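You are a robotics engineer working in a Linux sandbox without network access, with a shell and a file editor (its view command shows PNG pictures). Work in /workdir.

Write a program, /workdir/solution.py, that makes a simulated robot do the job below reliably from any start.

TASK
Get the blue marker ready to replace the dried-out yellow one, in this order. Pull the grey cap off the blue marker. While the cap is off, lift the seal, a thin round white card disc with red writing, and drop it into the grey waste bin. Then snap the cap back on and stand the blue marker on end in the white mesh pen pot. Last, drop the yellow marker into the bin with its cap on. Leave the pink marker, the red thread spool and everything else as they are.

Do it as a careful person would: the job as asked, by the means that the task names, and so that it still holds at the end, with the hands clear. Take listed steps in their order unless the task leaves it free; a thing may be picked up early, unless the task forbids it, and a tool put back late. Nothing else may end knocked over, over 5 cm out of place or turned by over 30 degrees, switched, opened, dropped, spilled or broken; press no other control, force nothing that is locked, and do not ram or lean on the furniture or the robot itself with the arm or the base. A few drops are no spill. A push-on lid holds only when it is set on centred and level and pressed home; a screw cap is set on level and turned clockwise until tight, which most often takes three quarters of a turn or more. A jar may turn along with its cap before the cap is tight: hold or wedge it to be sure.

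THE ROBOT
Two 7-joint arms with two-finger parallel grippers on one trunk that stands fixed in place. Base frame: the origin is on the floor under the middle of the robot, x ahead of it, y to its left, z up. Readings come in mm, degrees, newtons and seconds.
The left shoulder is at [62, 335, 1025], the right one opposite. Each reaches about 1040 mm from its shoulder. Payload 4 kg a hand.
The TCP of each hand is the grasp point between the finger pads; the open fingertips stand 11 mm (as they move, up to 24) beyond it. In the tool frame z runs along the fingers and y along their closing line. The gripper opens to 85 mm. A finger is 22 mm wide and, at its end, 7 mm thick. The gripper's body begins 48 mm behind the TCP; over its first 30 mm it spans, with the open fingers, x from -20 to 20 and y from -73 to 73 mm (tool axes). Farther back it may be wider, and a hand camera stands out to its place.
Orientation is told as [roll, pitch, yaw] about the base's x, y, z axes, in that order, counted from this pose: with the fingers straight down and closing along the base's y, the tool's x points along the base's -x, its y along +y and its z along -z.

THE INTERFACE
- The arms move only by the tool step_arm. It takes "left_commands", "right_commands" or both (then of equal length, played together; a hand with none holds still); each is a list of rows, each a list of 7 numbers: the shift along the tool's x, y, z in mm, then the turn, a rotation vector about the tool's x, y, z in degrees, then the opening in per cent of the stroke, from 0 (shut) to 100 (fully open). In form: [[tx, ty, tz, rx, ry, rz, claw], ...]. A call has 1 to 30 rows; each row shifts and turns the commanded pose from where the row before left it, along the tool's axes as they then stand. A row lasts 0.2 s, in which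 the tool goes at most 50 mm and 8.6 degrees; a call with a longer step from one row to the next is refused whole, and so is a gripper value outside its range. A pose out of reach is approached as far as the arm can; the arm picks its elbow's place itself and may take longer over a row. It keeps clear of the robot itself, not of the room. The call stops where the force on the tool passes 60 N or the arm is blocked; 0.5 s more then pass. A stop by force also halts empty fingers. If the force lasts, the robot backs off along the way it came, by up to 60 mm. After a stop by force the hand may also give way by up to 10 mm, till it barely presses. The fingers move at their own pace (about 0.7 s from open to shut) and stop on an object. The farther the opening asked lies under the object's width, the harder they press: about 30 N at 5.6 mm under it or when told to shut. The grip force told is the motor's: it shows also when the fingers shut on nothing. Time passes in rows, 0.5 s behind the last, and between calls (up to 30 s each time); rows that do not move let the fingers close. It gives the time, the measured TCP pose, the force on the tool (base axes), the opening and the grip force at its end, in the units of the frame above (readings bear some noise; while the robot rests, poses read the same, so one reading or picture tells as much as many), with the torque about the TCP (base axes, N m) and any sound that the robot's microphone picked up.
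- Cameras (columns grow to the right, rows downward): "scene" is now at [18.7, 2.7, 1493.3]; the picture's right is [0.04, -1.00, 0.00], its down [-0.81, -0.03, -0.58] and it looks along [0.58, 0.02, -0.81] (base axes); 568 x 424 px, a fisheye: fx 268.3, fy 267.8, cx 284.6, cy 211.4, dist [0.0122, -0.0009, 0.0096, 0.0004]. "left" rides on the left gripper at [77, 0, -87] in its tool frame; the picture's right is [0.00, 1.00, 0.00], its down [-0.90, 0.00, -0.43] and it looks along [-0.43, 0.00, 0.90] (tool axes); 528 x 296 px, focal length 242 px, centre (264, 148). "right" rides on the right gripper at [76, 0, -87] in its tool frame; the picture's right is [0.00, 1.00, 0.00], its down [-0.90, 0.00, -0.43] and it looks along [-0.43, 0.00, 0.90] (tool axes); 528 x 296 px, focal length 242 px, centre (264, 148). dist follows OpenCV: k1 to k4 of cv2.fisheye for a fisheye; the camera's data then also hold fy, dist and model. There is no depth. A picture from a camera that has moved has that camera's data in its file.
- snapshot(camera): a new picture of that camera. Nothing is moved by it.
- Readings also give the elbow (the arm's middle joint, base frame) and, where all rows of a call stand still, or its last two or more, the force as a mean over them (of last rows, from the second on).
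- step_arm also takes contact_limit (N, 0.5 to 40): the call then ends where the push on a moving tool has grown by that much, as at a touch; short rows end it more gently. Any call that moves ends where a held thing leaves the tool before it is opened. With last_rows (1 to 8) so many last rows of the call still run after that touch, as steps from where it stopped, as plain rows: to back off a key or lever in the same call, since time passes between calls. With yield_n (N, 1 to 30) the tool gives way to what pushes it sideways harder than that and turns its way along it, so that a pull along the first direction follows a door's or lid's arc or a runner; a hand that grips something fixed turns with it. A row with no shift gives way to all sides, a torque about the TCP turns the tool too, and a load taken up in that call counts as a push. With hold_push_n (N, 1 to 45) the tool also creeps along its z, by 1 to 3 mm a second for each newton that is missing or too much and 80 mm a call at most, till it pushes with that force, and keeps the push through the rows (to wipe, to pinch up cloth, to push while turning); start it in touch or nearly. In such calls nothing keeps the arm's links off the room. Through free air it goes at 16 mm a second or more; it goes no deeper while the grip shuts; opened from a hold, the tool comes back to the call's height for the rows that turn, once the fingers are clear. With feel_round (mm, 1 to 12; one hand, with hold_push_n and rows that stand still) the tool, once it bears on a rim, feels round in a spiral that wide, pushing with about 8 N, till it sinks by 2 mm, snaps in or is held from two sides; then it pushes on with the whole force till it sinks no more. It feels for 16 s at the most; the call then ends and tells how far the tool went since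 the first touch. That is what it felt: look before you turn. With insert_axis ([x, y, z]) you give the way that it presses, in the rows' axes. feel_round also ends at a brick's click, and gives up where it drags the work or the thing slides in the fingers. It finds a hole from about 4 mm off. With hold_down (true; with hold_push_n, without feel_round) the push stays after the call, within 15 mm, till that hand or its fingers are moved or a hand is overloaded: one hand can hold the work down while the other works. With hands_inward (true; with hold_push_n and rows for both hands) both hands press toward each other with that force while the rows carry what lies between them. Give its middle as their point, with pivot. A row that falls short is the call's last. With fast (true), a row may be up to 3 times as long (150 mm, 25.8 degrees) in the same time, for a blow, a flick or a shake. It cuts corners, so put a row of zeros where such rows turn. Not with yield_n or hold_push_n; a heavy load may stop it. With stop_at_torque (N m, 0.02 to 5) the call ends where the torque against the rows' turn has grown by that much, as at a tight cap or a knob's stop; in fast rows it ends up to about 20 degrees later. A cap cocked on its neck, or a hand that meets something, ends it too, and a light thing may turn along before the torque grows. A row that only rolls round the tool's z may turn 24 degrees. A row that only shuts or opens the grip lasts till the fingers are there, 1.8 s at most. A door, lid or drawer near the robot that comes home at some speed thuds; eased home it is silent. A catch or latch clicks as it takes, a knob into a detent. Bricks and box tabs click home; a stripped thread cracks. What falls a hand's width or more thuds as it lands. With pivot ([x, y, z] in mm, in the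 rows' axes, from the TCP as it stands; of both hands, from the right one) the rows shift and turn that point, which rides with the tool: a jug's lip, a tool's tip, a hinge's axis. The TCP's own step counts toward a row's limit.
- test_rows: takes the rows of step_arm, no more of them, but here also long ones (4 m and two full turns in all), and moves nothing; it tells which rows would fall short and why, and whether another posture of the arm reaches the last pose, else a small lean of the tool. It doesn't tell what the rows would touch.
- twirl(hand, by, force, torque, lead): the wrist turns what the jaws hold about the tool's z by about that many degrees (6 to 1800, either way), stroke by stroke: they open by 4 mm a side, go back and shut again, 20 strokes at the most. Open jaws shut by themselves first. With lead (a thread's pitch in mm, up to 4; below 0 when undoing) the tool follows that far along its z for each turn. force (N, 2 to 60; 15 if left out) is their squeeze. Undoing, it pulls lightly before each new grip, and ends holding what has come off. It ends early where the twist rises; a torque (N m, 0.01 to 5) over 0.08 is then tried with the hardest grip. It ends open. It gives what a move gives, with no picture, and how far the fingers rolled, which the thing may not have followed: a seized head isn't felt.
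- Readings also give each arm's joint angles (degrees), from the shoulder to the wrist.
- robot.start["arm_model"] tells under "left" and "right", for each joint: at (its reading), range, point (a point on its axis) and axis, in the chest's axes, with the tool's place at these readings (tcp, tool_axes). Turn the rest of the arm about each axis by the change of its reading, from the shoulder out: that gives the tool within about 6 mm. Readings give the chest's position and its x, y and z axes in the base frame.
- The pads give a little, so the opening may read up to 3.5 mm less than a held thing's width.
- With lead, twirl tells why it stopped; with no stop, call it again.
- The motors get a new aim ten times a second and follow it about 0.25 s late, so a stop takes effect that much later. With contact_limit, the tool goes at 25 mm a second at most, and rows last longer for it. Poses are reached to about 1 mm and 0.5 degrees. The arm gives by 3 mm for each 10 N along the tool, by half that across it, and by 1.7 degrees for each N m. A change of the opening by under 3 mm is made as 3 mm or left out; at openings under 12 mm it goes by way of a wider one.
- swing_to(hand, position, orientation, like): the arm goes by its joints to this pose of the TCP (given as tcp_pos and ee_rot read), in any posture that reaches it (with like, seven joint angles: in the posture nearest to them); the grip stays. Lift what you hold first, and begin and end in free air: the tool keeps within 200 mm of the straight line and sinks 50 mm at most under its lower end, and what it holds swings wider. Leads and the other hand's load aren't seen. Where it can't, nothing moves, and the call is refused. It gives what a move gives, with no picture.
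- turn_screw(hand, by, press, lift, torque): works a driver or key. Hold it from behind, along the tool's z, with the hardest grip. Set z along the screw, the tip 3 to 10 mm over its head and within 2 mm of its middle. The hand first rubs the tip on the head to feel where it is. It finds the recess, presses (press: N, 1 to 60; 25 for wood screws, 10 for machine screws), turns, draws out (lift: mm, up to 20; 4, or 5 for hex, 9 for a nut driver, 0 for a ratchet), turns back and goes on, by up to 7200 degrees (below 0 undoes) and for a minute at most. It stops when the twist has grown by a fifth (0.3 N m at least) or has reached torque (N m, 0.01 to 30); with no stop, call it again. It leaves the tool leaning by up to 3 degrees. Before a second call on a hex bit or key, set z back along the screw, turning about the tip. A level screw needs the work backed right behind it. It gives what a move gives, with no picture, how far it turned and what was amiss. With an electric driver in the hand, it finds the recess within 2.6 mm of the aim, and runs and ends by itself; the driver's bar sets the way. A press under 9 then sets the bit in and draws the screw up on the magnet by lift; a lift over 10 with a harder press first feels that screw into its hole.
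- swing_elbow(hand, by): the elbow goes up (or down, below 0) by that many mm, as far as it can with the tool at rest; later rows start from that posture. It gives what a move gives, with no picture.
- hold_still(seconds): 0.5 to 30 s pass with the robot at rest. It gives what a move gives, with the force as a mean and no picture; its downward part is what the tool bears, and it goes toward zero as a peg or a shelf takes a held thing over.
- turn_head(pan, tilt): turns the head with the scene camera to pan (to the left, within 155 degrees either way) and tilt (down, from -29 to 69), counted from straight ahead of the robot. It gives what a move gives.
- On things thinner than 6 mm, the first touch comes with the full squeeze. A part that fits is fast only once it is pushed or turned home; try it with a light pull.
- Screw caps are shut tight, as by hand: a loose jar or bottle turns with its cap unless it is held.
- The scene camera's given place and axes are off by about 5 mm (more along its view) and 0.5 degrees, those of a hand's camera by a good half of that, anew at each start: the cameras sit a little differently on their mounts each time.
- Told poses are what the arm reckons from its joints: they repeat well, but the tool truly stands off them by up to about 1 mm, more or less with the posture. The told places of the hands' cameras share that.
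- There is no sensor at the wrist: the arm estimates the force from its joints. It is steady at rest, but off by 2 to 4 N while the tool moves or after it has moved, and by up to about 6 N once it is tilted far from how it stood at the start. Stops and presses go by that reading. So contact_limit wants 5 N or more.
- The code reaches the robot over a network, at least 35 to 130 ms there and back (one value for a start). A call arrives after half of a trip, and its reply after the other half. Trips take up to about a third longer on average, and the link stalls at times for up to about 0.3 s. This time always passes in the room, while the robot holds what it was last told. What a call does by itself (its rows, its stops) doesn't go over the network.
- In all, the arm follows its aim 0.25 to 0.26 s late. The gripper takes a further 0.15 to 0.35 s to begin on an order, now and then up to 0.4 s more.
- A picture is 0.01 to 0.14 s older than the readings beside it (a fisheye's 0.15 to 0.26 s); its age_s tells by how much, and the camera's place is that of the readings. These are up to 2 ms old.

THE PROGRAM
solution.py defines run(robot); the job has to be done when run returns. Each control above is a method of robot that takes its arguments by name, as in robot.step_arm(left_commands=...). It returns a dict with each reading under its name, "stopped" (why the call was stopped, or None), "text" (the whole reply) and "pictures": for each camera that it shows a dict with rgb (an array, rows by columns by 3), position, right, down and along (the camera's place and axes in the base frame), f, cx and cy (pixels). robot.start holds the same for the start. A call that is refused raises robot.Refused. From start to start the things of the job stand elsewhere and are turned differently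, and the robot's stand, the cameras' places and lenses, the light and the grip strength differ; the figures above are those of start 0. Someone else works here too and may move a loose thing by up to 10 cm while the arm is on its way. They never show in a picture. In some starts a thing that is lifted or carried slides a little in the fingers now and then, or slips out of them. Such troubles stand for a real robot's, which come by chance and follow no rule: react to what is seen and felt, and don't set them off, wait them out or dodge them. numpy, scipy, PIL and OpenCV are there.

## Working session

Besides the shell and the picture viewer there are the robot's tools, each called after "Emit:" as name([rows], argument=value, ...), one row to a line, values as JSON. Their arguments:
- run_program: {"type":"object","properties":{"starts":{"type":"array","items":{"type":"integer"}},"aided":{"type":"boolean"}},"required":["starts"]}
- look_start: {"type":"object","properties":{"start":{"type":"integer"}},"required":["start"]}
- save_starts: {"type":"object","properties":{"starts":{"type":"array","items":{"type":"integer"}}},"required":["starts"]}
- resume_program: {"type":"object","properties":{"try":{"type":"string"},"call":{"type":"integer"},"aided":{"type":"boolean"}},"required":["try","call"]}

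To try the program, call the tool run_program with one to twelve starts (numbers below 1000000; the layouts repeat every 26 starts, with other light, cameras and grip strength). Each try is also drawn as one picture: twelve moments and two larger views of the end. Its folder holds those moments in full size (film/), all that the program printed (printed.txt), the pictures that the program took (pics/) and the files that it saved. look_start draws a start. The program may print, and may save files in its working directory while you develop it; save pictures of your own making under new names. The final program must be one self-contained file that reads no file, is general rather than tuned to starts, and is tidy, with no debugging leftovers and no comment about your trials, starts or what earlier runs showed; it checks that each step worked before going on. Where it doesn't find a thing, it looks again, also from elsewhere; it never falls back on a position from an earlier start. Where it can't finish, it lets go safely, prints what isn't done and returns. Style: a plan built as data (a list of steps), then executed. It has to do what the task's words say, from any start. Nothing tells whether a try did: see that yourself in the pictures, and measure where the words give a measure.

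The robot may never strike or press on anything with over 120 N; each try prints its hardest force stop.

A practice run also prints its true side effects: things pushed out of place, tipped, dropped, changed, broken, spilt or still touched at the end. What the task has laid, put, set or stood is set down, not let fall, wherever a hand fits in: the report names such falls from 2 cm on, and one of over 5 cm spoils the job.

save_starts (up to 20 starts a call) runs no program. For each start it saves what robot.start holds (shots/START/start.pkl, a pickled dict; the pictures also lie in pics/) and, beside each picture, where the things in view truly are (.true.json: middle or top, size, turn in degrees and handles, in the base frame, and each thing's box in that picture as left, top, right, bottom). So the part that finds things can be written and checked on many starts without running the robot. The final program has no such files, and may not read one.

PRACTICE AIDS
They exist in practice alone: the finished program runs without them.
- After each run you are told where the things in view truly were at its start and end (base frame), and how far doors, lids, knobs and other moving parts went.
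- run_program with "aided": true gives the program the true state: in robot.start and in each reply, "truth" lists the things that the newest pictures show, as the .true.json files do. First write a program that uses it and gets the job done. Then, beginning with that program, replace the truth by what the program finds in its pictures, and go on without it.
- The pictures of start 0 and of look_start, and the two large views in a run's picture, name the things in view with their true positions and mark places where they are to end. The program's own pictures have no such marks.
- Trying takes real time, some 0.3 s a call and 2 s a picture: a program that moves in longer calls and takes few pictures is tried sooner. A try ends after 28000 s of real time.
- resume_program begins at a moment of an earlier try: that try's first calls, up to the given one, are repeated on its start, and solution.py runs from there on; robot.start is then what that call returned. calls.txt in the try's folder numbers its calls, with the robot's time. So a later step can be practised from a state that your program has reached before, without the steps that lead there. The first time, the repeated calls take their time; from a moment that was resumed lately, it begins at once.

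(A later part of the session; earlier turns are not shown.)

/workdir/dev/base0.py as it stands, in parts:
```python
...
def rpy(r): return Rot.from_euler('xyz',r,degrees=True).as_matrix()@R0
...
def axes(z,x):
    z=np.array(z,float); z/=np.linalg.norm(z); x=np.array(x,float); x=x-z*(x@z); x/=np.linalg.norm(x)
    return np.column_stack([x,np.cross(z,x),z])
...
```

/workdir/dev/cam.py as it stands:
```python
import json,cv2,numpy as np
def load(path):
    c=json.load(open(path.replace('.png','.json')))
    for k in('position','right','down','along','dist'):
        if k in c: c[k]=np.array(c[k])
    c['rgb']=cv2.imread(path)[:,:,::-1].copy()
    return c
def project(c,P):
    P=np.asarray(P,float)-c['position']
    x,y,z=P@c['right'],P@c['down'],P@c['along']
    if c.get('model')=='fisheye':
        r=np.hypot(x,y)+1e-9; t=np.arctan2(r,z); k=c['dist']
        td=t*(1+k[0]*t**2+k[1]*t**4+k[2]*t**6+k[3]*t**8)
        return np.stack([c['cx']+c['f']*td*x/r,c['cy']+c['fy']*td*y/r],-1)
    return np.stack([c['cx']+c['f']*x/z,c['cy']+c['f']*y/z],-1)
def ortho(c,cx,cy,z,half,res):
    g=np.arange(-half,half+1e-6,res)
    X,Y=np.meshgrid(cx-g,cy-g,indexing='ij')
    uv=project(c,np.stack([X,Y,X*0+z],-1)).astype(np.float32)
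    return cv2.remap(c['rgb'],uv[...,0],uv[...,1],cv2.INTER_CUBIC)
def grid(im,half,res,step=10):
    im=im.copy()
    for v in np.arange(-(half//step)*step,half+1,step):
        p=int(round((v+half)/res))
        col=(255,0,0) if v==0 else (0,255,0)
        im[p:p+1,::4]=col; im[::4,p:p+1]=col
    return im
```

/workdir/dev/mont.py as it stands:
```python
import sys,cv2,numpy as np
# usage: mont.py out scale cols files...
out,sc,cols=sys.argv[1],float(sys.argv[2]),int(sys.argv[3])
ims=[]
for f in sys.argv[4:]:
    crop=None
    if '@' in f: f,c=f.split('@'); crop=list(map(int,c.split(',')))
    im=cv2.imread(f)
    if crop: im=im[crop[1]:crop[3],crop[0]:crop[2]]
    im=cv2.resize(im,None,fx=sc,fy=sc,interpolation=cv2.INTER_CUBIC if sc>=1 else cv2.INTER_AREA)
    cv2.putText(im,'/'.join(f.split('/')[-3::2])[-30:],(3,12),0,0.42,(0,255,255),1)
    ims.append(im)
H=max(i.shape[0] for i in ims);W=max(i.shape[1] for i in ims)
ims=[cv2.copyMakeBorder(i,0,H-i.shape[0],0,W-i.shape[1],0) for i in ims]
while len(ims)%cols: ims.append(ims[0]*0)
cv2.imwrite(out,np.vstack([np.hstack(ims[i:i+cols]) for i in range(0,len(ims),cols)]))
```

Emit:
run_program(starts=[0], aided=true)

```text
start 0: the program ran to its end; ended at 72 s after 70 calls; force stops 0; side effects: blue marker/cap is still touched; picture: runs/005_start0/film.png
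truly, at the start (base frame, mm): marker middle [650.0, -152.0, 768.0], turned -90.0 degrees; round greeting topper middle [650.0, -10.0, 803.0], turned -90.0 degrees; pen pot top [545.0, -432.0, 764.0], turned -119.0 degrees; marker middle [630.0, 88.0, 768.0], turned -90.0 degrees
truly, at the end (base frame, mm): marker middle [649.0, -146.0, 768.0], turned 19.0 degrees; round greeting topper middle [607.0, 139.0, 769.0], turned -74.0 degrees; pen pot top [545.0, -432.0, 764.0], turned -119.0 degrees; marker middle [630.0, 88.0, 768.0], turned -130.0 degrees; marker cap middle [650.0, -204.0, 768.0], turned -136.0 degrees; thread spool middle [650.0, -10.0, 781.0], turned -90.0 degrees; bone folder middle [865.0, -267.0, 763.0], turned -139.0 degrees; gift box lip middle [845.0, -94.0, 783.0], turned to -0.0 degrees (shut 0.0, open 36.0); gift box lip middle [849.0, -98.0, 764.0], turned to -0.0 degrees (shut 0.0, open 36.0); unfinished gift box middle [858.0, -117.0, 780.0], turned 44.0 degrees; marker cap middle [630.0, 31.0, 768.0], turned -93.0 degrees; pen pot middle [545.0, -432.0, 809.0], turned -119.0 degrees; tapered flap middle [902.0, -152.0, 815.0], turned to -2.0 degrees (shut 90.0, open -2.0); gift box lip middle [871.0, -69.0, 783.0], turned to -0.0 degrees (shut 0.0, open 36.0); waste bin middle [610.0, 300.0, 895.0], turned -90.0 degrees; glue cap middle [790.0, 165.0, 861.0], turned -70.0 degrees
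truly, parts that move: gift box lip turns from 0 (shut) to 36 (open) degrees: -0 at the start, -0 to -0 on the way, -0 at the end; tapered flap turns from 90 (shut) to -2 (open) degrees: -2 at the start, -2 to -2 on the way, -2 at the end; rhinestone pack end turns from -30 (shut) to 30 (open) degrees: 16.5 at the start, 16.5 to 16.5 on the way, 16.5 at the end; gift box side turns from 0 (shut) to 10 (open) degrees: 0 at the start, 0 to 0 on the way, 0 at the end; square flap turns from 90 (shut) to 6 (open) degrees: 6 at the start, 6 to 6 on the way, 6 at the end; gift box lip turns from 0 (shut) to 36 (open) degrees: -0 at the start, -0 to -0 on the way, -0 at the end; gift box lip turns from 0 (shut) to 36 (open) degrees: -0 at the start, -0 to -0 on the way, -0 at the end
 68.8 [592.9, 98.2, 1053.4] [-44.4, 6.3, 88.4] F [2.8, 3.4, 0.1] M [-0.71, 0.64, -0.49] w 0.0 23.9 q [-18.8, 44.5, -88.8, 104.5, -88.7, -69.9, 175.4] None []
 right t 69.6 [649.5, -212.3, 786.5] [-0.3, 34.8, -89.9] F [-0.6, -1.1, 0.9] M [0.15, -0.13, -0.31] w 15.1 29.9 q [-1.9, 58.1, 7.8, 73.2, -47.3, 63.7, 124.0] None []
 left t 69.6 [592.9, 98.1, 1053.4] [-44.4, 6.3, 88.4] F [2.9, 3.4, 0.1] M [-0.7, 0.64, -0.5] w 0.0 23.9 q [-18.8, 44.5, -88.8, 104.5, -88.7, -69.9, 175.4] None []
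 right t 70.5 [651.1, -212.1, 787.0] [0.3, 35.2, -90.1] F [-1.6, -0.8, 1.4] M [-0.04, -0.16, -0.26] w 15.1 30.0 q [-2.2, 57.9, 7.5, 73.7, -47.8, 63.0, 124.3] None []
 left t 70.5 [592.9, 98.2, 1053.4] [-44.4, 6.3, 88.4] F [2.8, 3.3, 0.1] M [-0.69, 0.65, -0.49] w 0.0 24.2 q [-18.8, 44.5, -88.8, 104.5, -88.7, -69.9, 175.4] None []
 right t 71.3 [649.7, -210.2, 787.5] [-0.4, 35.1, -89.9] F [-2.0, -0.7, 1.1] M [0.19, -0.35, -0.27] w 15.1 30.4 q [-1.9, 58.2, 7.6, 73.0, -47.3, 63.9, 123.8] None []
 left t 71.3 [593.0, 98.2, 1053.4] [-44.4, 6.3, 88.4] F [3.0, 3.5, -0.1] M [-0.73, 0.63, -0.5] w 0.0 24.4 q [-18.8, 44.5, -88.8, 104.5, -88.7, -69.9, 175.4] None []
 right t 72.1 [649.7, -209.4, 787.0] [0.3, 35.1, -90.0] F [-1.6, -0.4, 1.1] M [0.0, -0.26, -0.16] w 15.1 29.8 q [-1.9, 57.8, 7.4, 74.1, -47.8, 62.7, 124.3] None []
 left t 72.1 [592.9, 98.2, 1053.4] [-44.4, 6.3, 88.4] F [2.9, 3.6, -0.1] M [-0.71, 0.63, -0.48] w 0.0 24.4 q [-18.8, 44.5, -88.8, 104.5, -88.7, -69.9, 175.4] None []
   T {'name': 'marker', 'centre': [649.0, -146.0, 768.0], 'size': [16.0, 16.0, 130.0], 'yaw': 177.0, 'tilt': 90, 'foot_top_z': [760.0, 776.0]}
   T {'name': 'round greeting topper', 'centre': [607.0, 139.0, 769.0], 'size': [50.0, 50.0, 0.0], 'yaw': -74.0, 'tilt': 160, 'foot_top_z': [758.0, 780.0]}
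   T {'name': 'marker', 'centre': [630.0, 88.0, 768.0], 'size': [16.0, 16.0, 130.0], 'yaw': -130.0, 'tilt': 90, 'foot_top_z': [760.0, 776.0]}
   T {'name': 'marker cap', 'centre': [650.0, -204.0, 768.0], 'size': [15.0, 15.0, 36.0], 'yaw': -136.0, 'tilt': 90, 'foot_top_z': [760.0, 776.0]}
   T {'name': 'thread spool', 'centre': [650.0, -10.0, 781.0], 'size': [28.0, 28.0, 43.0], 'yaw': -90.0, 'tilt': 0, 'foot_top_z': [760.0, 803.0]}
   T {'name': 'marker cap', 'centre': [630.0, 31.0, 768.0], 'size': [15.0, 15.0, 36.0], 'yaw': -93.0, 'tilt': 90, 'foot_top_z': [760.0, 776.0]}
   T {'name': 'pen pot', 'centre': [545.0, -432.0, 809.0], 'size': [80.0, 80.0, 98.0], 'yaw': -119.0, 'tilt': 0, 'foot_top_z': [760.0, 858.0]}
```

```bash
cd /workdir; grep -v "pen pot\|^   T" runs/005_start0/printed.txt | sed 's/M \[[^]]*\]//' | cut -c1-210 | head -75 | grep -v "^left_\|^right_\|^chest"
```

```text
 right t 3.0 [650.5, -234.4, 907.1] [0.0, 35.0, -90.0] F [-1.7, -0.3, 1.2]  w 38.2 0.0 q [-3.6, 48.6, 9.1, 68.6, -42.9, 75.4, 115.9] None []
 left t 5.3 [450.0, 20.1, 1150.4] [0.3, 0.0, 60.1] F [0.0, 0.9, 0.3]  w 85.3 0.1 q [37.5, 27.1, -1.6, 51.9, 0.7, 101.3, 81.1] None []
 left t 7.8 [651.0, -117.9, 937.5] [0.1, 35.0, 90.0] F [1.1, -0.5, -2.5]  w 38.2 0.1 q [22.0, 55.4, -6.9, 48.5, -28.9, 63.5, 75.1] None []
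 left t 9.3 [650.6, -117.3, 806.6] [-0.1, 35.0, 89.9] F [0.5, -0.8, -3.0]  w 38.2 0.0 q [20.3, 63.8, -10.4, 56.0, -30.0, 49.5, 83.9] None []
 left t 10.6 [650.5, -118.1, 787.1] [-0.1, 35.0, 89.9] F [0.3, -0.4, -1.5]  w 38.2 0.2 q [20.7, 65.4, -9.6, 56.3, -31.6, 48.1, 85.8] None []
 left t 12.0 [649.5, -118.1, 787.3] [-0.1, 35.0, 89.9] F [0.2, 0.4, -2.1]  w 15.8 29.8 q [20.7, 65.2, -9.6, 56.5, -31.6, 48.0, 85.8] None []
 right t 13.2 [651.0, -213.9, 807.2] [0.0, 35.1, -90.0] F [-2.4, 0.3, 2.6]  w 38.2 0.2 q [-2.4, 56.3, 7.3, 73.0, -46.2, 64.9, 122.4] None []
 right t 14.4 [649.8, -215.2, 787.0] [0.0, 35.0, -90.0] F [-1.5, 0.7, 1.0]  w 38.2 0.0 q [-2.1, 58.0, 7.9, 73.6, -47.7, 63.5, 124.6] None []
 right t 15.8 [649.7, -214.8, 787.4] [0.1, 35.0, -90.0] F [-0.8, -0.5, 1.0]  w 15.5 29.7 q [-2.1, 57.9, 7.9, 73.7, -47.7, 63.4, 124.5] None []
 right t 16.9 [649.8, -214.7, 787.0] [0.0, 35.1, -90.0] F [-1.4, 0.0, 2.1]  w 15.5 29.9 q [-2.1, 58.0, 7.8, 73.6, -47.7, 63.5, 124.5] None []
 left t 16.9 [649.3, -117.7, 786.9] [-0.1, 34.9, 89.9] F [0.7, 1.2, -2.1]  w 15.5 29.5 q [20.7, 65.2, -9.6, 56.6, -31.6, 48.0, 85.8] None []
 right t 17.7 [650.3, -215.6, 787.2] [0.0, 35.1, -89.9] F [-2.7, 2.2, 1.8]  w 15.5 30.0 q [-2.3, 58.1, 7.8, 73.3, -47.6, 63.8, 124.5] None []
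 left t 17.7 [649.5, -118.6, 787.1] [-0.1, 34.9, 89.9] F [2.3, -1.2, -2.6]  w 15.5 29.4 q [20.8, 65.2, -9.6, 56.5, -31.6, 47.9, 85.6] None []
 right t 18.5 [649.7, -216.4, 787.1] [0.0, 35.2, -89.9] F [-2.3, 3.8, 1.8]  w 15.5 29.5 q [-2.4, 58.1, 7.8, 73.4, -47.6, 63.8, 124.6] None []
 left t 18.5 [648.9, -119.5, 787.1] [-0.1, 34.9, 89.9] F [2.9, -3.3, -2.4]  w 15.5 29.9 q [20.9, 65.2, -9.6, 56.5, -31.6, 47.9, 85.6] None []
 right t 19.4 [649.7, -217.1, 786.9] [-0.1, 35.0, -90.1] F [-3.1, 5.0, 2.4]  w 15.5 29.9 q [-2.4, 58.0, 7.9, 73.4, -47.5, 63.8, 124.4] None []
 left t 19.4 [648.7, -120.4, 787.0] [-0.1, 35.0, 89.9] F [3.2, -3.3, -2.7]  w 15.5 29.7 q [20.9, 65.3, -9.6, 56.5, -31.7, 47.8, 85.7] None []
 right t 20.2 [649.7, -218.8, 787.6] [-0.2, 35.0, -89.8] F [-4.1, 7.2, 2.7]  w 15.5 29.5 q [-2.5, 58.1, 7.9, 73.0, -47.2, 64.3, 124.4] None []
 left t 20.2 [648.8, -121.8, 787.5] [-0.2, 35.2, 90.0] F [2.9, -6.3, -3.0]  w 15.5 30.0 q [20.9, 65.2, -9.8, 56.7, -31.9, 47.4, 85.7] None []
 right t 21.0 [650.7, -227.1, 786.8] [0.2, 34.7, -90.3] F [-2.5, 1.0, 0.0]  w 15.5 30.1 q [-3.1, 57.9, 8.0, 73.5, -47.3, 63.7, 124.8] None ['heard: pop']
 left t 21.0 [649.1, -117.7, 788.0] [-0.1, 35.2, 89.9] F [0.3, 1.4, -1.5]  w 15.5 30.0 q [20.5, 65.1, -9.9, 56.8, -31.8, 47.8, 86.0] None ['heard: pop']
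 right t 21.8 [650.4, -226.8, 786.8] [0.2, 34.7, -89.9] F [-1.8, 0.1, 0.2]  w 15.5 29.5 q [-3.1, 58.0, 8.0, 73.2, -47.0, 64.0, 125.0] None []
 left t 21.8 [649.5, -117.6, 787.6] [-0.2, 35.1, 89.9] F [1.0, 0.9, -1.8]  w 15.5 29.6 q [20.5, 65.2, -9.8, 56.8, -31.7, 47.7, 86.0] None []
 right t 22.8 [650.6, -234.8, 787.3] [-0.4, 35.1, -90.3] F [-2.2, 0.9, 1.4]  w 15.5 29.5 q [-4.1, 58.5, 7.9, 72.4, -46.7, 65.2, 125.0] None []
 left t 22.8 [649.5, -117.6, 787.7] [-0.2, 35.1, 89.9] F [0.9, 1.0, -1.9]  w 15.5 30.2 q [20.5, 65.2, -9.8, 56.8, -31.7, 47.7, 86.0] None []
 right t 24.9 [648.7, -259.2, 786.7] [0.2, 35.1, -89.9] F [-1.4, 0.9, 1.5]  w 15.5 29.7 q [-6.5, 58.5, 7.8, 72.3, -46.0, 66.0, 126.9] None []
 left t 24.9 [649.5, -117.7, 787.7] [-0.2, 35.1, 89.9] F [0.8, 0.7, -1.6]  w 15.5 30.3 q [20.5, 65.2, -9.8, 56.8, -31.7, 47.7, 86.0] None []
clock: 24.9
right joints allow a turn about the tool's z of: [310.0, -110.0]
head pan, tilt: [2.1, 54.4]
 left t 26.4 [649.8, -117.6, 786.6] [-0.2, 35.1, 89.9] F [1.8, 0.9, -2.0]  w 38.9 0.0 q [20.5, 65.3, -9.8, 56.8, -31.7, 47.7, 86.1] None []
 left t 27.9 [650.3, -117.0, 907.2] [0.2, 34.8, 90.2] F [0.1, -0.2, -2.3]  w 38.9 0.0 q [21.5, 56.8, -8.0, 51.2, -28.6, 59.7, 76.7] None []
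 right t 29.0 [650.4, -314.1, 807.8] [0.2, 35.2, -89.8] F [-3.7, 1.1, 2.0]  w 15.5 29.8 q [-10.8, 58.3, 9.9, 68.2, -44.4, 72.4, 128.1] None []
 left t 32.1 [562.7, -9.9, 918.5] [-74.0, -0.1, 90.0] F [5.4, 3.1, 1.7]  w 27.7 0.1 q [98.2, 66.7, 62.2, 117.9, -49.7, -20.6, 64.8] None []
 left t 33.4 [583.0, -10.5, 827.3] [-74.2, -0.1, 90.1] F [4.2, 1.8, 2.1]  w 27.7 0.0 q [92.8, 78.3, 54.9, 112.7, -52.3, -25.7, 57.9] None []
 left t 34.3 [583.3, -10.3, 818.3] [-74.1, -0.2, 90.1] F [5.0, 2.5, 2.3]  w 27.7 0.0 q [92.6, 79.4, 54.3, 112.2, -52.8, -25.9, 57.4] None []
 left t 36.3 [612.6, -10.5, 818.1] [-73.6, 0.3, 90.1] F [2.9, 2.5, 1.9]  w 27.7 0.1 q [88.2, 78.7, 54.1, 109.1, -49.5, -25.9, 57.0] None []
 left t 37.7 [613.0, -9.8, 817.9] [-74.1, 0.3, 89.6] F [3.6, 2.9, 1.7]  w 0.4 22.1 q [87.9, 78.9, 53.6, 109.5, -48.8, -27.4, 56.3] None []
 left t 39.3 [612.8, -10.3, 848.2] [-74.1, -0.1, 90.0] F [3.0, 3.8, 0.5]  w 0.4 21.9 q [89.0, 75.5, 56.2, 110.5, -47.9, -24.8, 58.4] None []
 left t 42.7 [560.4, -10.3, 1121.2] [-74.0, -0.1, 90.1] F [3.6, 4.1, 0.6]  w 0.4 21.4 q [93.8, 27.7, 48.6, 110.2, -89.3, -35.5, 138.6] None []
 left t 48.6 [579.3, 139.0, 1110.5] [-52.9, 0.0, 90.0] F [3.3, 2.1, 2.2]  w 0.4 21.7 q [-24.2, 35.2, -91.0, 108.6, -88.3, -71.5, 175.5] None []
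 left t 49.4 [579.2, 140.0, 1109.3] [-53.0, -0.1, 90.0] F [4.4, 2.8, 2.3]  w 0.4 21.7 q [-24.4, 35.2, -90.9, 108.9, -88.0, -71.3, 175.3] None []
 left t 50.8 [579.3, 141.0, 1108.2] [-52.9, -0.1, 90.0] F [3.8, 1.8, 1.2]  w 42.8 0.0 q [-24.5, 35.2, -90.9, 109.1, -87.9, -71.2, 175.2] None ['heard: thud']
clock: 50.8
left hand out of reach, approached as far as the arm can: row 1 (row 1: joint 7 at its end (1 is at the shoulder); short by 34.0 mm and 4.0 degrees)
```

```bash
cd /workdir; ls runs/005_start0/pics/*.png | grep -v 000_ | tr '\n' ' '; python3 dev/mont.py pics/a.png 0.95 3 $(ls runs/005_start0/pics/*.png | grep -v 000_ | grep -v scene | head -12)
```

```text
runs/005_start0/pics/008_left.png runs/005_start0/pics/012_right.png runs/005_start0/pics/015_right.png runs/005_start0/pics/016_scene.png runs/005_start0/pics/027_right.png runs/005_start0/pics/028_left.png runs/005_start0/pics/032_left.png runs/005_start0/pics/038_left.png runs/005_start0/pics/040_left.png runs/005_start0/pics/042_left.png runs/005_start0/pics/045_left.png runs/005_start0/pics/046_scene.png runs/005_start0/pics/051_left.png runs/005_start0/pics/053_left.png runs/005_start0/pics/058_left.png runs/005_start0/pics/065_right.png runs/005_start0/pics/066_left.png runs/005_start0/pics/082_right.png 
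```

View /workdir/pics/a.png

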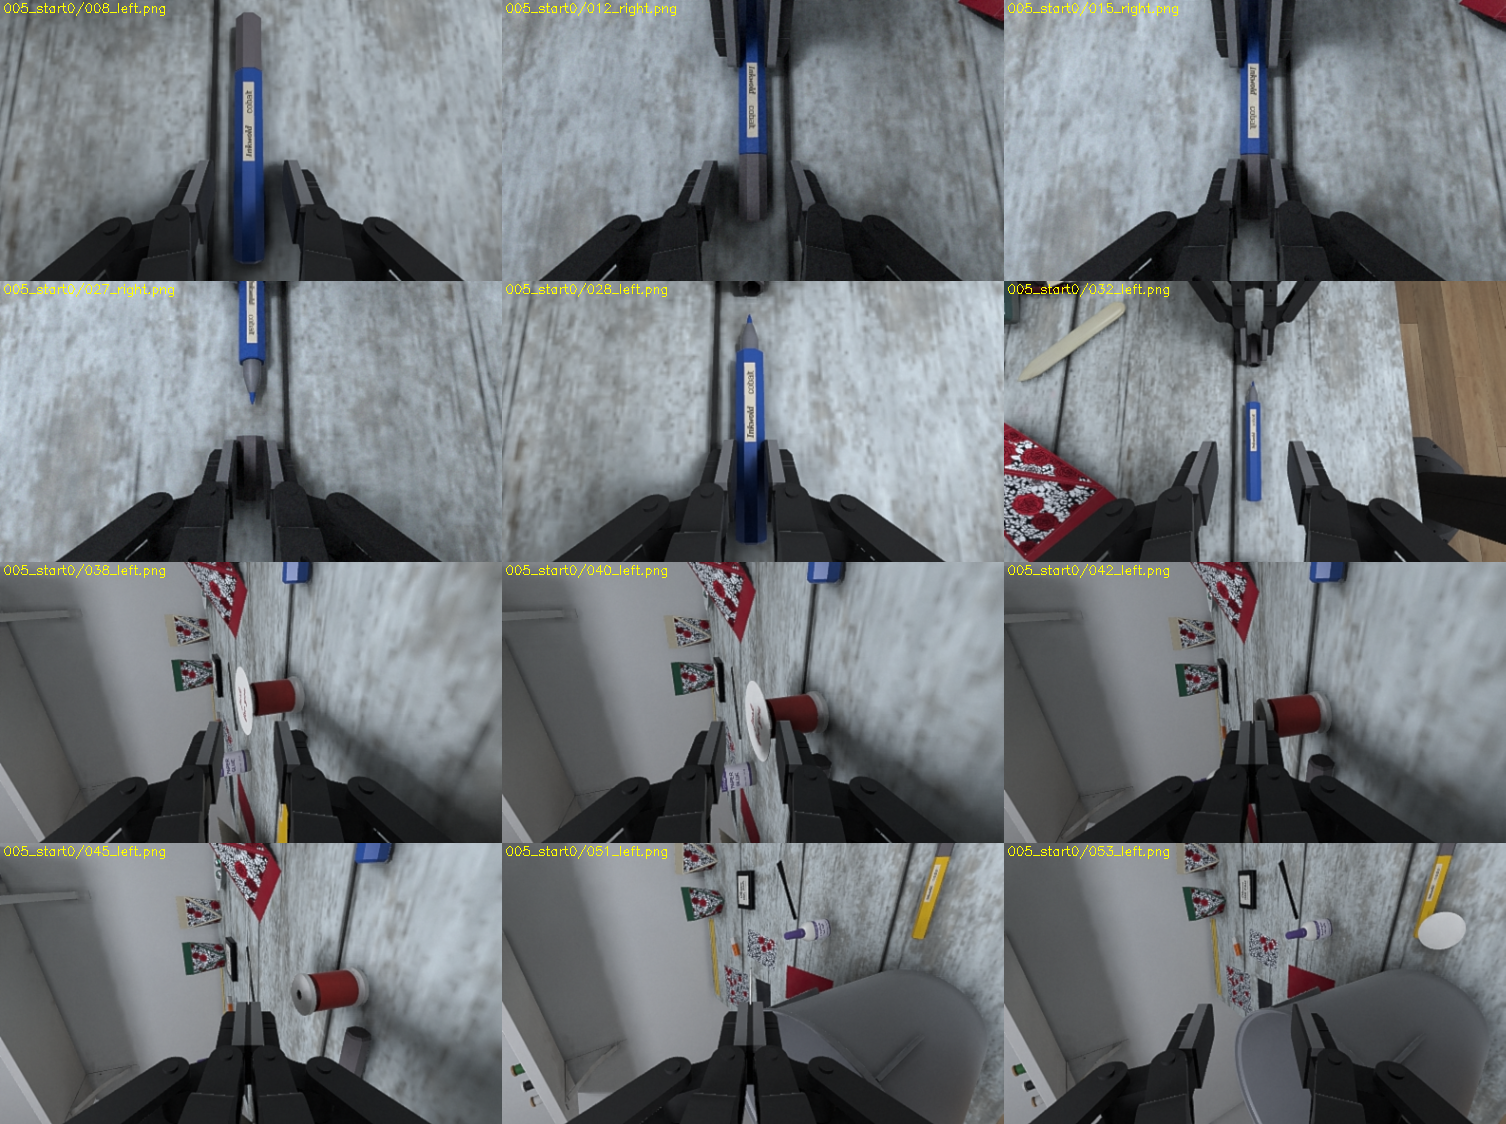

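```bash
cd /workdir; cat > dev/kin.py <<'E'
import numpy as np,pickle
from scipy.spatial.transform import Rotation as Rot
from scipy.optimize import least_squares
from base0 import *
class Kin:
    def __init__(s,start,h):
        m=start['arm_model'][h]; C=np.array(start['chest axes']).T; o=np.array(start['chest position'])
        s.q0=np.array(m['at']); s.rng=np.array(m['range']); s.pt=np.array(m['point'])@C.T+o
        s.ax=np.array(m['axis'])@C.T; s.ax/=np.linalg.norm(s.ax,axis=1)[:,None]
        s.tcp=C@np.array(m['tcp'])+o; s.R=C@np.array(m['tool_axes']).T
    def fk(s,q):
        R=np.eye(3);t=np.zeros(3);P=[];A=[]
        Rs=Rot.from_rotvec(s.ax*np.radians(np.array(q)-s.q0)[:,None]).as_matrix()
        for i in range(7):
            P.append(R@s.pt[i]+t);A.append(R@s.ax[i])
            t=t+R@(s.pt[i]-Rs[i]@s.pt[i]); R=R@Rs[i]
        return R@s.tcp+t,R@s.R,np.array(P),np.array(A)
    def jac(s,q):
        p,R,P,A=s.fk(q)
        return p,R,np.vstack([np.cross(A,p-P).T,A.T*300])*np.pi/180
    def track(s,q,p,R,n=40):
        q=np.array(q,float);p0,R0_,_,_=s.fk(q); rv=Rot.from_matrix(R@R0_.T).as_rotvec(); out=[]
        for i in range(1,n+1):
            pt=p0+(np.array(p)-p0)*i/n; Rt=Rot.from_rotvec(rv*i/n).as_matrix()@R0_
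            for _ in range(3):
                a,Ra,J=s.jac(q)
                q=q+np.linalg.pinv(J)@np.r_[pt-a,300*Rot.from_matrix(Rt@Ra.T).as_rotvec()]
            out.append(q.copy())
        return np.array(out)
    def ik(s,p,R,like,w=np.ones(7)):
        def f(q):
            a,Ra,_,_=s.fk(q)
            return np.r_[np.array(p)-a,300*Rot.from_matrix(R@Ra.T).as_rotvec(),0.02*w*(q-like)]
        r=least_squares(f,np.clip(like,s.rng[:,0]+6,s.rng[:,1]-6),bounds=(s.rng[:,0]+5,s.rng[:,1]-5))
        return r.x,np.linalg.norm(r.fun[:6])
E
cd dev; python3 - <<'E'
from kin import *
np.set_printoptions(precision=0,suppress=True,linewidth=160)
st=pickle.load(open('../shots/0/start.pkl','rb')); K=Kin(st,'left')
t=np.radians(35);Rl=axes([0,-np.sin(t),-np.cos(t)],[0,-1,0])
print(K.fk([20.7, 65.4, -9.6, 56.3, -31.6, 48.1, 85.8])[0])
q=K.track(K.q0,[450,20,1150],rpy([0,0,60]))[-1];print(q,'real [37.5, 27.1, -1.6, 51.9, 0.7, 101.3, 81.1]')
q=K.track(q,[651,-118,937],Rl)[-1];print(q,'real [22.0, 55.4, -6.9, 48.5, -28.9, 63.5, 75.1]')
a=np.radians(16);Rs=axes([np.cos(a),0,-np.sin(a)],[0,-1,0])
q=K.track([21.5, 56.8, -8.0, 51.2, -28.6, 59.7, 76.7],[562,-10,918],Rs)[-1];print(q,'real [98.2, 66.7, 62.2, 117.9, -49.7, -20.6, 64.8]')
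for az in (-10,0,15,30):
  z=[np.cos(a)*np.cos(np.radians(az)),np.cos(a)*np.sin(np.radians(az)),-np.sin(a)]
  Rs=axes(z,np.cross(z,[0,0,1]))
  for S in ([550,40],[550,-10],[650,40],[650,-60],[480,60]):
    p=np.r_[S,818]-37*np.array([*z[:2],0])
    for q3 in (0,-40):
        q,e=K.ik(p,Rs,np.array([50,45,q3,110,120,60,-60]),np.array([0,0,5,0,0,0,0])+.01)
        P=K.fk(q)[2]
        print(az,S,q,round(e,1),'elbow',P[3],'wrist',P[5])
E
```

```text
[ 650. -118.  787.]
[ 38.  27.  -0.  52.   0. 101.  82.] real [37.5, 27.1, -1.6, 51.9, 0.7, 101.3, 81.1]
[ 22.  55.  -6.  49. -30.  63.  75.] real [22.0, 55.4, -6.9, 48.5, -28.9, 63.5, 75.1]
[ 99.  68.  64. 118. -47. -19.  61.] real [98.2, 66.7, 62.2, 117.9, -49.7, -20.6, 64.8]
-10 [550, 40] [  55.   65.   -0.  133.  137.   87. -103.] 0.0 elbow [ 284.   21. 1202.] wrist [222.  98. 903.]
-10 [550, 40] [ 26.  75. -36. 132. 146. 112. -72.] 0.0 elbow [ 427.  156. 1134.] wrist [222.  98. 904.]
-10 [550, -10] [ 60.  63.  -0. 126. 132.  80. -97.] 0.0 elbow [ 253.    7. 1214.] wrist [222.  48. 903.]
-10 [550, -10] [ 30.  75. -40. 125. 143. 109. -68.] 0.0 elbow [ 415.  133. 1137.] wrist [222.  48. 904.]
-10 [650, 40] [ 41.  63.  -0. 122. 149.  78. -92.] 0.0 elbow [ 344.   86. 1217.] wrist [322.  98. 903.]
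-10 [650, 40] [ 12.  74. -40. 121. 158.  96. -57.] 0.0 elbow [ 456.  251. 1142.] wrist [322.  98. 904.]
-10 [650, -60] [ 52.  63.  -0. 108. 136.  68. -84.] 0.0 elbow [ 297.   39. 1214.] wrist [322.  -2. 903.]
-10 [650, -60] [ 25.  74. -40. 107. 148.  90. -55.] 0.0 elbow [ 428.  167. 1146.] wrist [322.  -2. 904.]
-10 [480, 60] [ 47.  74. -23. 140. 128. 112. -99.] 4.3 elbow [ 338.   37. 1143.] wrist [152. 112. 901.]
-10 [480, 60] [ 47.  74. -23. 140. 128. 112. -99.] 4.3 elbow [ 339.   38. 1143.] wrist [152. 112. 901.]
0 [550, 40] [ 61.  63.  -0. 125. 120.  78. -97.] 0.0 elbow [ 244.    3. 1214.] wrist [217.  40. 903.]
0 [550, 40] [ 32.  75. -40. 124. 132. 112. -74.] 0.0 elbow [ 409.  124. 1138.] wrist [217.  40. 903.]
0 [550, -10] [ 65.  63.  -0. 117. 115.  74. -90.] 0.0 elbow [ 222.   -7. 1218.] wrist [217. -10. 903.]
0 [550, -10] [ 37.  74. -40. 116. 129. 107. -70.] 0.0 elbow [ 388.   95. 1146.] wrist [217. -10. 903.]
0 [650, 40] [ 48.  63.  -0. 115. 131.  72. -88.] 0.0 elbow [ 313.   54. 1217.] wrist [317.  40. 903.]
0 [650, 40] [ 20.  74. -40. 114. 143.  99. -61.] 0.0 elbow [ 440.  196. 1147.] wrist [317.  40. 904.]
0 [650, -60] [ 57.  65.  -0.  99. 118.  66. -75.] 0.0 elbow [ 274.   16. 1205.] wrist [317. -60. 903.]
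0 [650, -60] [ 32.  74. -40.  98. 136.  93. -55.] 0.0 elbow [ 408.  124. 1141.] wrist [317. -60. 904.]
0 [480, 60] [  72.   65.   -0.  133.  112.   80. -107.] 0.0 elbow [ 183.  -31. 1202.] wrist [147.  60. 903.]
0 [480, 60] [ 46.  74. -33. 132. 117. 112. -93.] 0.0 elbow [ 345.   45. 1147.] wrist [147.  60. 903.]
15 [550, 40] [ 66.  63.  -0. 110.  97.  73. -83.] 0.0 elbow [ 219.  -10. 1216.] wrist [228. -46. 903.]
15 [550, 40] [ 39.  74. -40. 109. 114. 108. -73.] 0.0 elbow [ 379.   84. 1147.] wrist [228. -46. 903.]
15 [550, -10] [ 68.  64.  -0. 101.  92.  73. -75.] 0.0 elbow [ 205.  -20. 1208.] wrist [228. -96. 903.]
15 [550, -10] [ 43.  74. -40. 100. 113. 107. -68.] 0.0 elbow [ 360.   59. 1143.] wrist [228. -96. 904.]
15 [650, 40] [ 54.  64.  -0. 100. 106.  69. -75.] 0.0 elbow [ 285.   25. 1207.] wrist [328. -46. 903.]
15 [650, 40] [ 29.  74. -40.  99. 125. 100. -60.] 0.0 elbow [ 416.  139. 1142.] wrist [328. -46. 904.]
15 [650, -60] [ 61.  69.  -0.  82.  95.  69. -59.] 0.0 elbow [ 258.   -9. 1177.] wrist [ 328. -146.  904.]
15 [650, -60] [ 39.  77. -40.  81. 121.  97. -51.] 0.0 elbow [ 381.   75. 1121.] wrist [ 328. -146.  904.]
15 [480, 60] [ 74.  63.  -0. 118.  91.  74. -91.] 0.0 elbow [ 166.  -29. 1218.] wrist [158. -26. 903.]
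15 [480, 60] [ 46.  74. -40. 117. 104. 112. -86.] 0.0 elbow [ 345.   45. 1147.] wrist [158. -26. 903.]
30 [550, 40] [ 66.  66.  -0.  93.  78.  77. -68.] 0.0 elbow [ 221.  -19. 1196.] wrist [ 262. -127.  904.]
30 [550, 40] [ 43.  75. -40.  92. 102. 110. -68.] 0.0 elbow [ 364.   60. 1135.] wrist [ 262. -127.  904.]
30 [550, -10] [ 68.  69.  -0.  82.  75.  80. -61.] 0.0 elbow [ 211.  -32. 1178.] wrist [ 262. -177.  904.]
30 [550, -10] [ 47.  77. -40.  81. 102. 109. -61.] 0.0 elbow [ 344.   35. 1121.] wrist [ 262. -177.  904.]
30 [650, 40] [ 56.  69.  -0.  82.  85.  74. -59.] 0.0 elbow [ 281.    6. 1177.] wrist [ 362. -127.  904.]
30 [650, 40] [ 35.  77. -40.  81. 113. 103. -55.] 0.0 elbow [ 398.   98. 1120.] wrist [ 362. -127.  904.]
30 [650, -60] [ 61.  76.  -0.  58.  77.  80. -44.] 0.0 elbow [ 260.  -27. 1124.] wrist [ 362. -227.  904.]
30 [650, -60] [ 46.  83. -40.  57. 112. 102. -42.] 0.0 elbow [ 354.   34. 1080.] wrist [ 362. -227.  904.]
30 [480, 60] [ 73.  64.  -0. 102.  73.  78. -76.] 0.0 elbow [ 175.  -31. 1208.] wrist [ 192. -107.  903.]
30 [480, 60] [ 48.  74. -40. 101.  93. 112. -80.] 0.0 elbow [ 337.   36. 1143.] wrist [ 192. -107.  903.]
```

```bash
cd /workdir/dev; python3 - <<'E'
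from cam import *
from base0 import *
np.set_printoptions(precision=3,suppress=True,linewidth=160)
acc=[]
for s in range(26):
    st=pickle.load(open(f'../shots/{s}/start.pkl','rb'))
    for h in('left','right'):
        c=st['pictures'][h]; R=rpy(st[h+'_ee_rot']); p=np.array(st[h+'_tcp_pos'])
        acc.append(np.r_[R.T@(c['position']-p),R.T@c['along'],R.T@c['right'],c['f'],c['cx'],c['cy'],st[h+'_grip_width']])
    if s<4: print(st['pictures']['scene']['f'],st['pictures']['scene']['dist'],st['pictures']['scene']['cx'])
acc=np.array(acc);print(acc.mean(0),acc.std(0))
def zoom(f,x0,y0,x1,y1,k,pts):
    c=load(f); im=cv2.resize((255*(c['rgb'][y0:y1,x0:x1]/255.)**.6).astype(np.uint8),None,fx=k,fy=k,interpolation=cv2.INTER_CUBIC)
    m=acc.mean(0); n=dict(position=m[:3],along=m[3:6],right=m[6:9],down=np.cross(m[3:6],m[6:9]),f=241.6,cx=264,cy=148)
    for u,v in project(n,pts): cv2.circle(im,(int((u-x0)*k),int((v-y0)*k)),2,(255,0,0),-1)
    return im
pts=[[x,sg*y,z] for x in(11,-11) for y in(42.6,49.6) for z in(11,-26.5) for sg in(1,-1)]
a=zoom('../runs/004_start0/pics/010_right.png',90,170,440,296,4,pts)
b=zoom('../runs/004_start0/pics/018_left.png',90,170,440,296,4,pts)
cv2.imwrite('../pics/a.png',np.vstack([a,b])[:,:,::-1])
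E
```

```text
268.3 [ 0.012 -0.001  0.01   0.   ] 284.6
268.3 [ 0.012 -0.001  0.01   0.   ] 284.6
268.3 [ 0.012 -0.001  0.01   0.   ] 284.6
268.3 [ 0.012 -0.001  0.01   0.   ] 284.6
[ 76.355  -0.033 -86.209  -0.431  -0.      0.903  -0.      1.      0.    241.6   264.    148.     85.2  ] [0.567 0.561 0.275 0.001 0.001 0.    0.001 0.    0.001 0.    0.    0.    0.083]
```

View /workdir/pics/a.png

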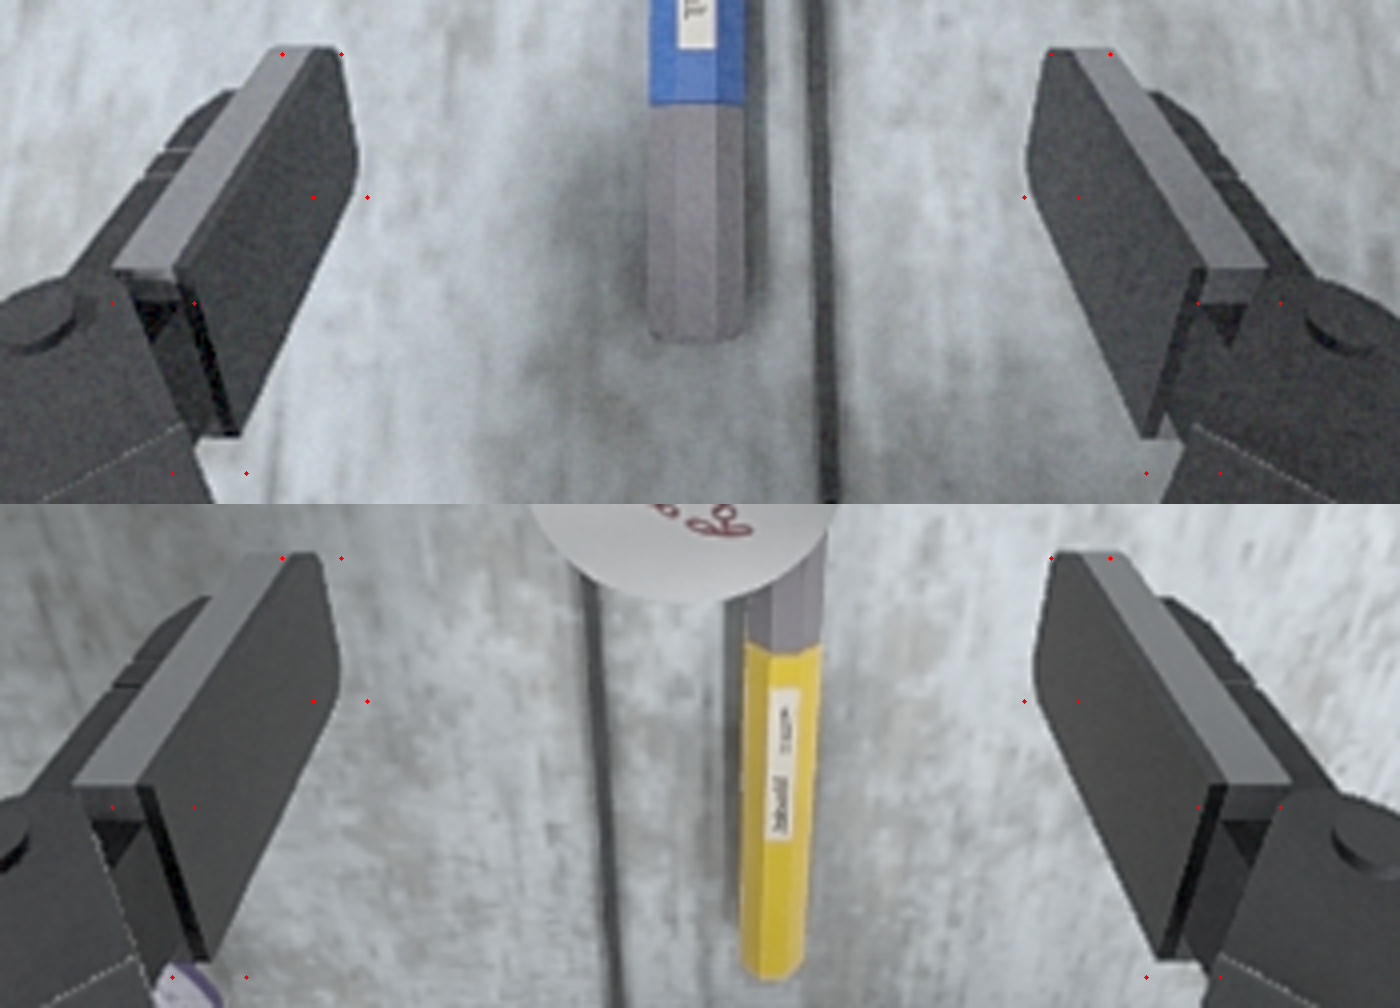

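```bash
cd /workdir/dev; python3 - <<'E'
from kin import *
np.set_printoptions(precision=0,suppress=True,linewidth=170)
st=pickle.load(open('../shots/0/start.pkl','rb')); K=Kin(st,'left'); KR=Kin(st,'right')
def tool(az,dip,x):
    az,dip=np.radians([az,dip]); return axes([np.cos(dip)*np.cos(az),np.cos(dip)*np.sin(az),-np.sin(dip)],x)
print('left: joint path from look pose to pre-pinch and on to bin')
for S in ([550,40],[650,-60],[550,-10]):
    q=K.track(K.q0,[430,130,1200],rpy([0,0,0]))[-1]
    q=K.track(q,[S[0],S[1]-30,1100],rpy([0,0,90]))[-1]
    q1=K.track(q,[*S,900],rpy([0,0,90]))[-1]
    Rs=tool(0,16,[0,-1,0])
    q2,e=K.ik([S[0]-80,S[1],900],Rs,np.array([50,55,-10,118,122,75,-80]))
    print(S,q1,q2,e)
    for f in (.2,.4,.6,.8):
        p,R,P,_=K.fk(q1+(q2-q1)*f); print('    ',p,'z',R[:,2]*100,'elbow',P[3],'wrist',P[5])
    q3=K.track(q2,[S[0]-37,S[1],818],Rs)[-1]; print('  pinch',q3)
    for name,way in (('lift',[([S[0]-37,S[1],1120],Rs),([520,350,1120],Rs)]),('yaw',[([S[0]-37,S[1],900],Rs),([S[0]-37,S[1],1100],tool(40,45,[1,-1,0])),([520,350,1100],tool(60,70,[1,-1,0]))])):
        q=q3
        for p,R in way:
            Q=K.track(q,p,R);q=Q[-1];print('  ',name,q,'min|q6|',abs(Q[:,5]).min().round(),'max',abs(Q).max(0))
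print('right at pot')
t=np.radians(35);Rr=axes([0,np.sin(t),-np.cos(t)],[0,1,0])
for P in ([421,-492],[620,-282],[721,-440],[466,-568],[553,-303],[380,-400]):
    q=KR.track(KR.q0,[600,-220,930],Rr)[-1]
    q0=KR.track(q,[600,-220,1020],rpy([0,0,-90]))[-1]
    base=np.degrees(np.arctan2(P[1]+335,P[0]-62))
    for d in (-40,-55,-70):
        R=tool(base+d,35,[0,0,-1])
        Q=KR.track(q0,[*P,1030],R); Q2=KR.track(Q[-1],[*P,890],R)
        print(P,d,Q[-1],Q2[-1],'min q6',min(Q[:,5].min(),Q2[:,5].min()).round(),'elbow',KR.fk(Q2[-1])[2][3])
E
```

```text
left: joint path from look pose to pre-pinch and on to bin
[550, 40] [35. 42.  9. 72. -7. 66. 64.] [ 59.  51. -14. 132. 112.  84. -87.] 0.002625475849664212
     [480. 134. 856.] z [ -3.  43. -90.] elbow [ 287.  147. 1328.] wrist [ 489.    2. 1136.]
     [463. 204. 865.] z [ 16.  72. -67.] elbow [ 277.  123. 1320.] wrist [ 413.  -19. 1074.]
     [485. 213. 894.] z [ 50.  75. -43.] elbow [ 265.  100. 1311.] wrist [ 329.  -19. 1027.]
     [503. 149. 911.] z [ 83.  48. -28.] elbow [ 251.   78. 1302.] wrist [246.   1. 998.]
  pinch [ 55.  64.  -9. 125. 121.  85. -93.]
   lift [ 51.  16. -13. 120. 100.  63. -44.] min|q6| 63.0 max [ 55.  63.  13. 129. 121.  85.  93.]
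   lift [ 23.  -7.  27. 146. 185.  33. -90.] min|q6| 33.0 max [ 50.  15.  27. 146. 185.  62.  90.]
   yaw [ 54.  50. -10. 129. 118.  80. -84.] min|q6| 80.0 max [ 55.  64.  10. 129. 121.  85.  93.]
   yaw [ 45.  32. -20.  72.  54.  91. -22.] min|q6| 69.0 max [ 54.  49.  20. 128. 116.  91.  83.]
   yaw [ -2.  15. -16.  83.  24.  77.  27.] min|q6| 76.0 max [44. 31. 21. 86. 53. 91. 27.]
[650, -60] [ -146.  -441.  2156. -4308. -3416. -1688.  2577.] [ 54.  54. -11. 107. 114.  73. -67.] 0.0038219445703066464
     [ 290.  570. 1188.] z [71. 67. 19.] elbow [  15.  448. 1426.] wrist [  68.  361. 1129.]
     [114. 681. 429.] z [-36. -72. -60.] elbow [196. 681. 836.] wrist [225. 902. 615.]
     [112. 535. 525.] z [ 38.  20. -90.] elbow [-172.  234.  687.] wrist [ -7. 475. 804.]
     [-586.  237. 1075.] z [-34.   2. -94.] elbow [-224.  408. 1325.] wrist [-480.  230. 1365.]
  pinch [ 51.  65.  -9.  99. 121.  72. -72.]
   lift [ 48.  31. -13.  95.  99.  60. -32.] min|q6| 60.0 max [ 51.  64.  13. 102. 121.  72.  71.]
   lift [ 12.  -6.  18. 145. 188.  33. -94.] min|q6| 33.0 max [ 47.  30.  18. 145. 188.  59.  94.]
   yaw [ 50.  55. -10. 102. 117.  69. -64.] min|q6| 69.0 max [ 51.  65.  10. 102. 121.  72.  72.]
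   yaw [ 50.  57. -20.  24.  63. 103.  -2.] min|q6| 66.0 max [ 50.  57.  21. 101. 115. 103.  63.]
   yaw [-12.  16. -29.  83.  28.  79.  23.] min|q6| 79.0 max [ 49.  54.  30.  83.  62. 102.  23.]
[550, -10] [39. 46.  8. 65. -6. 70. 59.] [ 61.  51. -15. 123. 108.  83. -80.] 0.0021760315658550283
     [494.  79. 857.] z [  2.  40. -92.] elbow [ 288.  124. 1313.] wrist [ 489.  -45. 1140.]
     [480. 142. 861.] z [ 21.  67. -71.] elbow [ 275.  104. 1307.] wrist [ 414.  -65. 1081.]
     [496. 149. 885.] z [ 53.  70. -48.] elbow [ 260.   84. 1301.] wrist [ 331.  -66. 1034.]
     [506.  92. 903.] z [ 84.  45. -32.] elbow [ 243.   65. 1296.] wrist [ 248.  -47. 1002.]
  pinch [ 57.  64. -11. 117. 117.  83. -86.]
   lift [ 53.  21. -16. 113.  97.  67. -40.] min|q6| 67.0 max [ 57.  63.  16. 121. 117.  82.  85.]
   lift [ 21.  -7.  25. 146. 186.  33. -91.] min|q6| 33.0 max [ 52.  20.  25. 146. 186.  66.  91.]
   yaw [ 56.  51. -12. 120. 113.  79. -77.] min|q6| 79.0 max [ 57.  63.  12. 120. 117.  82.  86.]
   yaw [ 49.  38. -22.  62.  56.  97. -22.] min|q6| 73.0 max [ 56.  50.  22. 119. 112.  97.  76.]
   yaw [ -5.  15. -20.  83.  25.  78.  26.] min|q6| 78.0 max [47. 37. 25. 85. 55. 96. 26.]
right at pot
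[421, -492] -40 [ 53.   7.  43. 133.  71.  51.  53.] [ 42.  36.  37. 143. 104.  33.   1.] min q6 33.0 elbow [ 253. -166. 1361.]
[421, -492] -55 [ 52.  17.  46. 123.  54.  56.  57.] [ 47.  42.  45. 131.  61.  31.  33.] min q6 31.0 elbow [ 257. -126. 1336.]
[421, -492] -70 [ 48.  26.  47. 112.  41.  64.  61.] [ 43.  45.  43. 119.  38.  44.  48.] min q6 44.0 elbow [ 284. -131. 1321.]
[620, -282] -40 [ 63.  28.  48. 109.  55.  30.  77.] [ 68.  55.  62. 117.  62.   3.  51.] min q6 3.0 elbow [ 199.  -10. 1261.]
[620, -282] -55 [59. 34. 43. 97. 42. 47. 79.] [ 59.  51.  45. 104.  44.  31.  62.] min q6 31.0 elbow [ 234.  -51. 1288.]
[620, -282] -70 [55. 42. 41. 83. 33. 64. 78.] [54. 54. 40. 90. 31. 50. 66.] min q6 50.0 elbow [ 267.  -54. 1266.]
[721, -440] -40 [36. 39. 45. 89. 34. 30. 99.] [39. 57. 52. 96. 33. 13. 85.] min q6 13.0 elbow [ 340. -113. 1253.]
[721, -440] -55 [34. 46. 44. 75. 28. 50. 94.] [35. 59. 45. 82. 27. 37. 82.] min q6 37.0 elbow [ 360. -126. 1238.]
[721, -440] -70 [29. 55. 43. 56. 22. 71. 91.] [31. 65. 43. 64. 20. 59. 81.] min q6 59.0 elbow [ 392. -141. 1201.]
[466, -568] -40 [ 43.  19.  55. 123.  66.  36.  64.] [ 36.  44.  52. 132. 106.  18.   6.] min q6 15.0 elbow [ 305. -161. 1322.]
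[466, -568] -55 [ 40.  27.  52. 112.  47.  47.  70.] [ 36.  48.  51. 120.  48.  26.  52.] min q6 26.0 elbow [ 319. -149. 1303.]
[466, -568] -70 [ 34.  35.  50. 100.  34.  60.  72.] [ 31.  50.  46. 107.  31.  44.  60.] min q6 44.0 elbow [ 345. -169. 1290.]
[553, -303] -40 [ 67.  19.  45. 120.  67.  37.  64.] [ 63.  43.  45. 128. 102.  22.  13.] min q6 21.0 elbow [ 196.  -76. 1332.]
[553, -303] -55 [ 64.  27.  43. 109.  50.  49.  69.] [ 63.  46.  44. 116.  54.  30.  48.] min q6 30.0 elbow [ 204.  -59. 1313.]
[553, -303] -70 [60. 34. 42. 96. 38. 63. 70.] [ 58.  49.  40. 103.  36.  47.  57.] min q6 47.0 elbow [ 235.  -59. 1296.]
[380, -400] -40 [ 65.  -1.  27. 140.  66.  64.  47.] [ 56.  34.  25. 152.  97.  42.  -5.] min q6 42.0 elbow [ 195. -138. 1374.]
[380, -400] -55 [ 66.   9.  34. 130.  55.  67.  47.] [ 61.  36.  34. 140.  66.  39.  19.] min q6 39.0 elbow [ 187. -114. 1363.]
[380, -400] -70 [ 63.  18.  39. 120.  44.  71.  50.] [ 58.  39.  36. 129.  44.  46.  35.] min q6 46.0 elbow [ 208. -104. 1348.]
```

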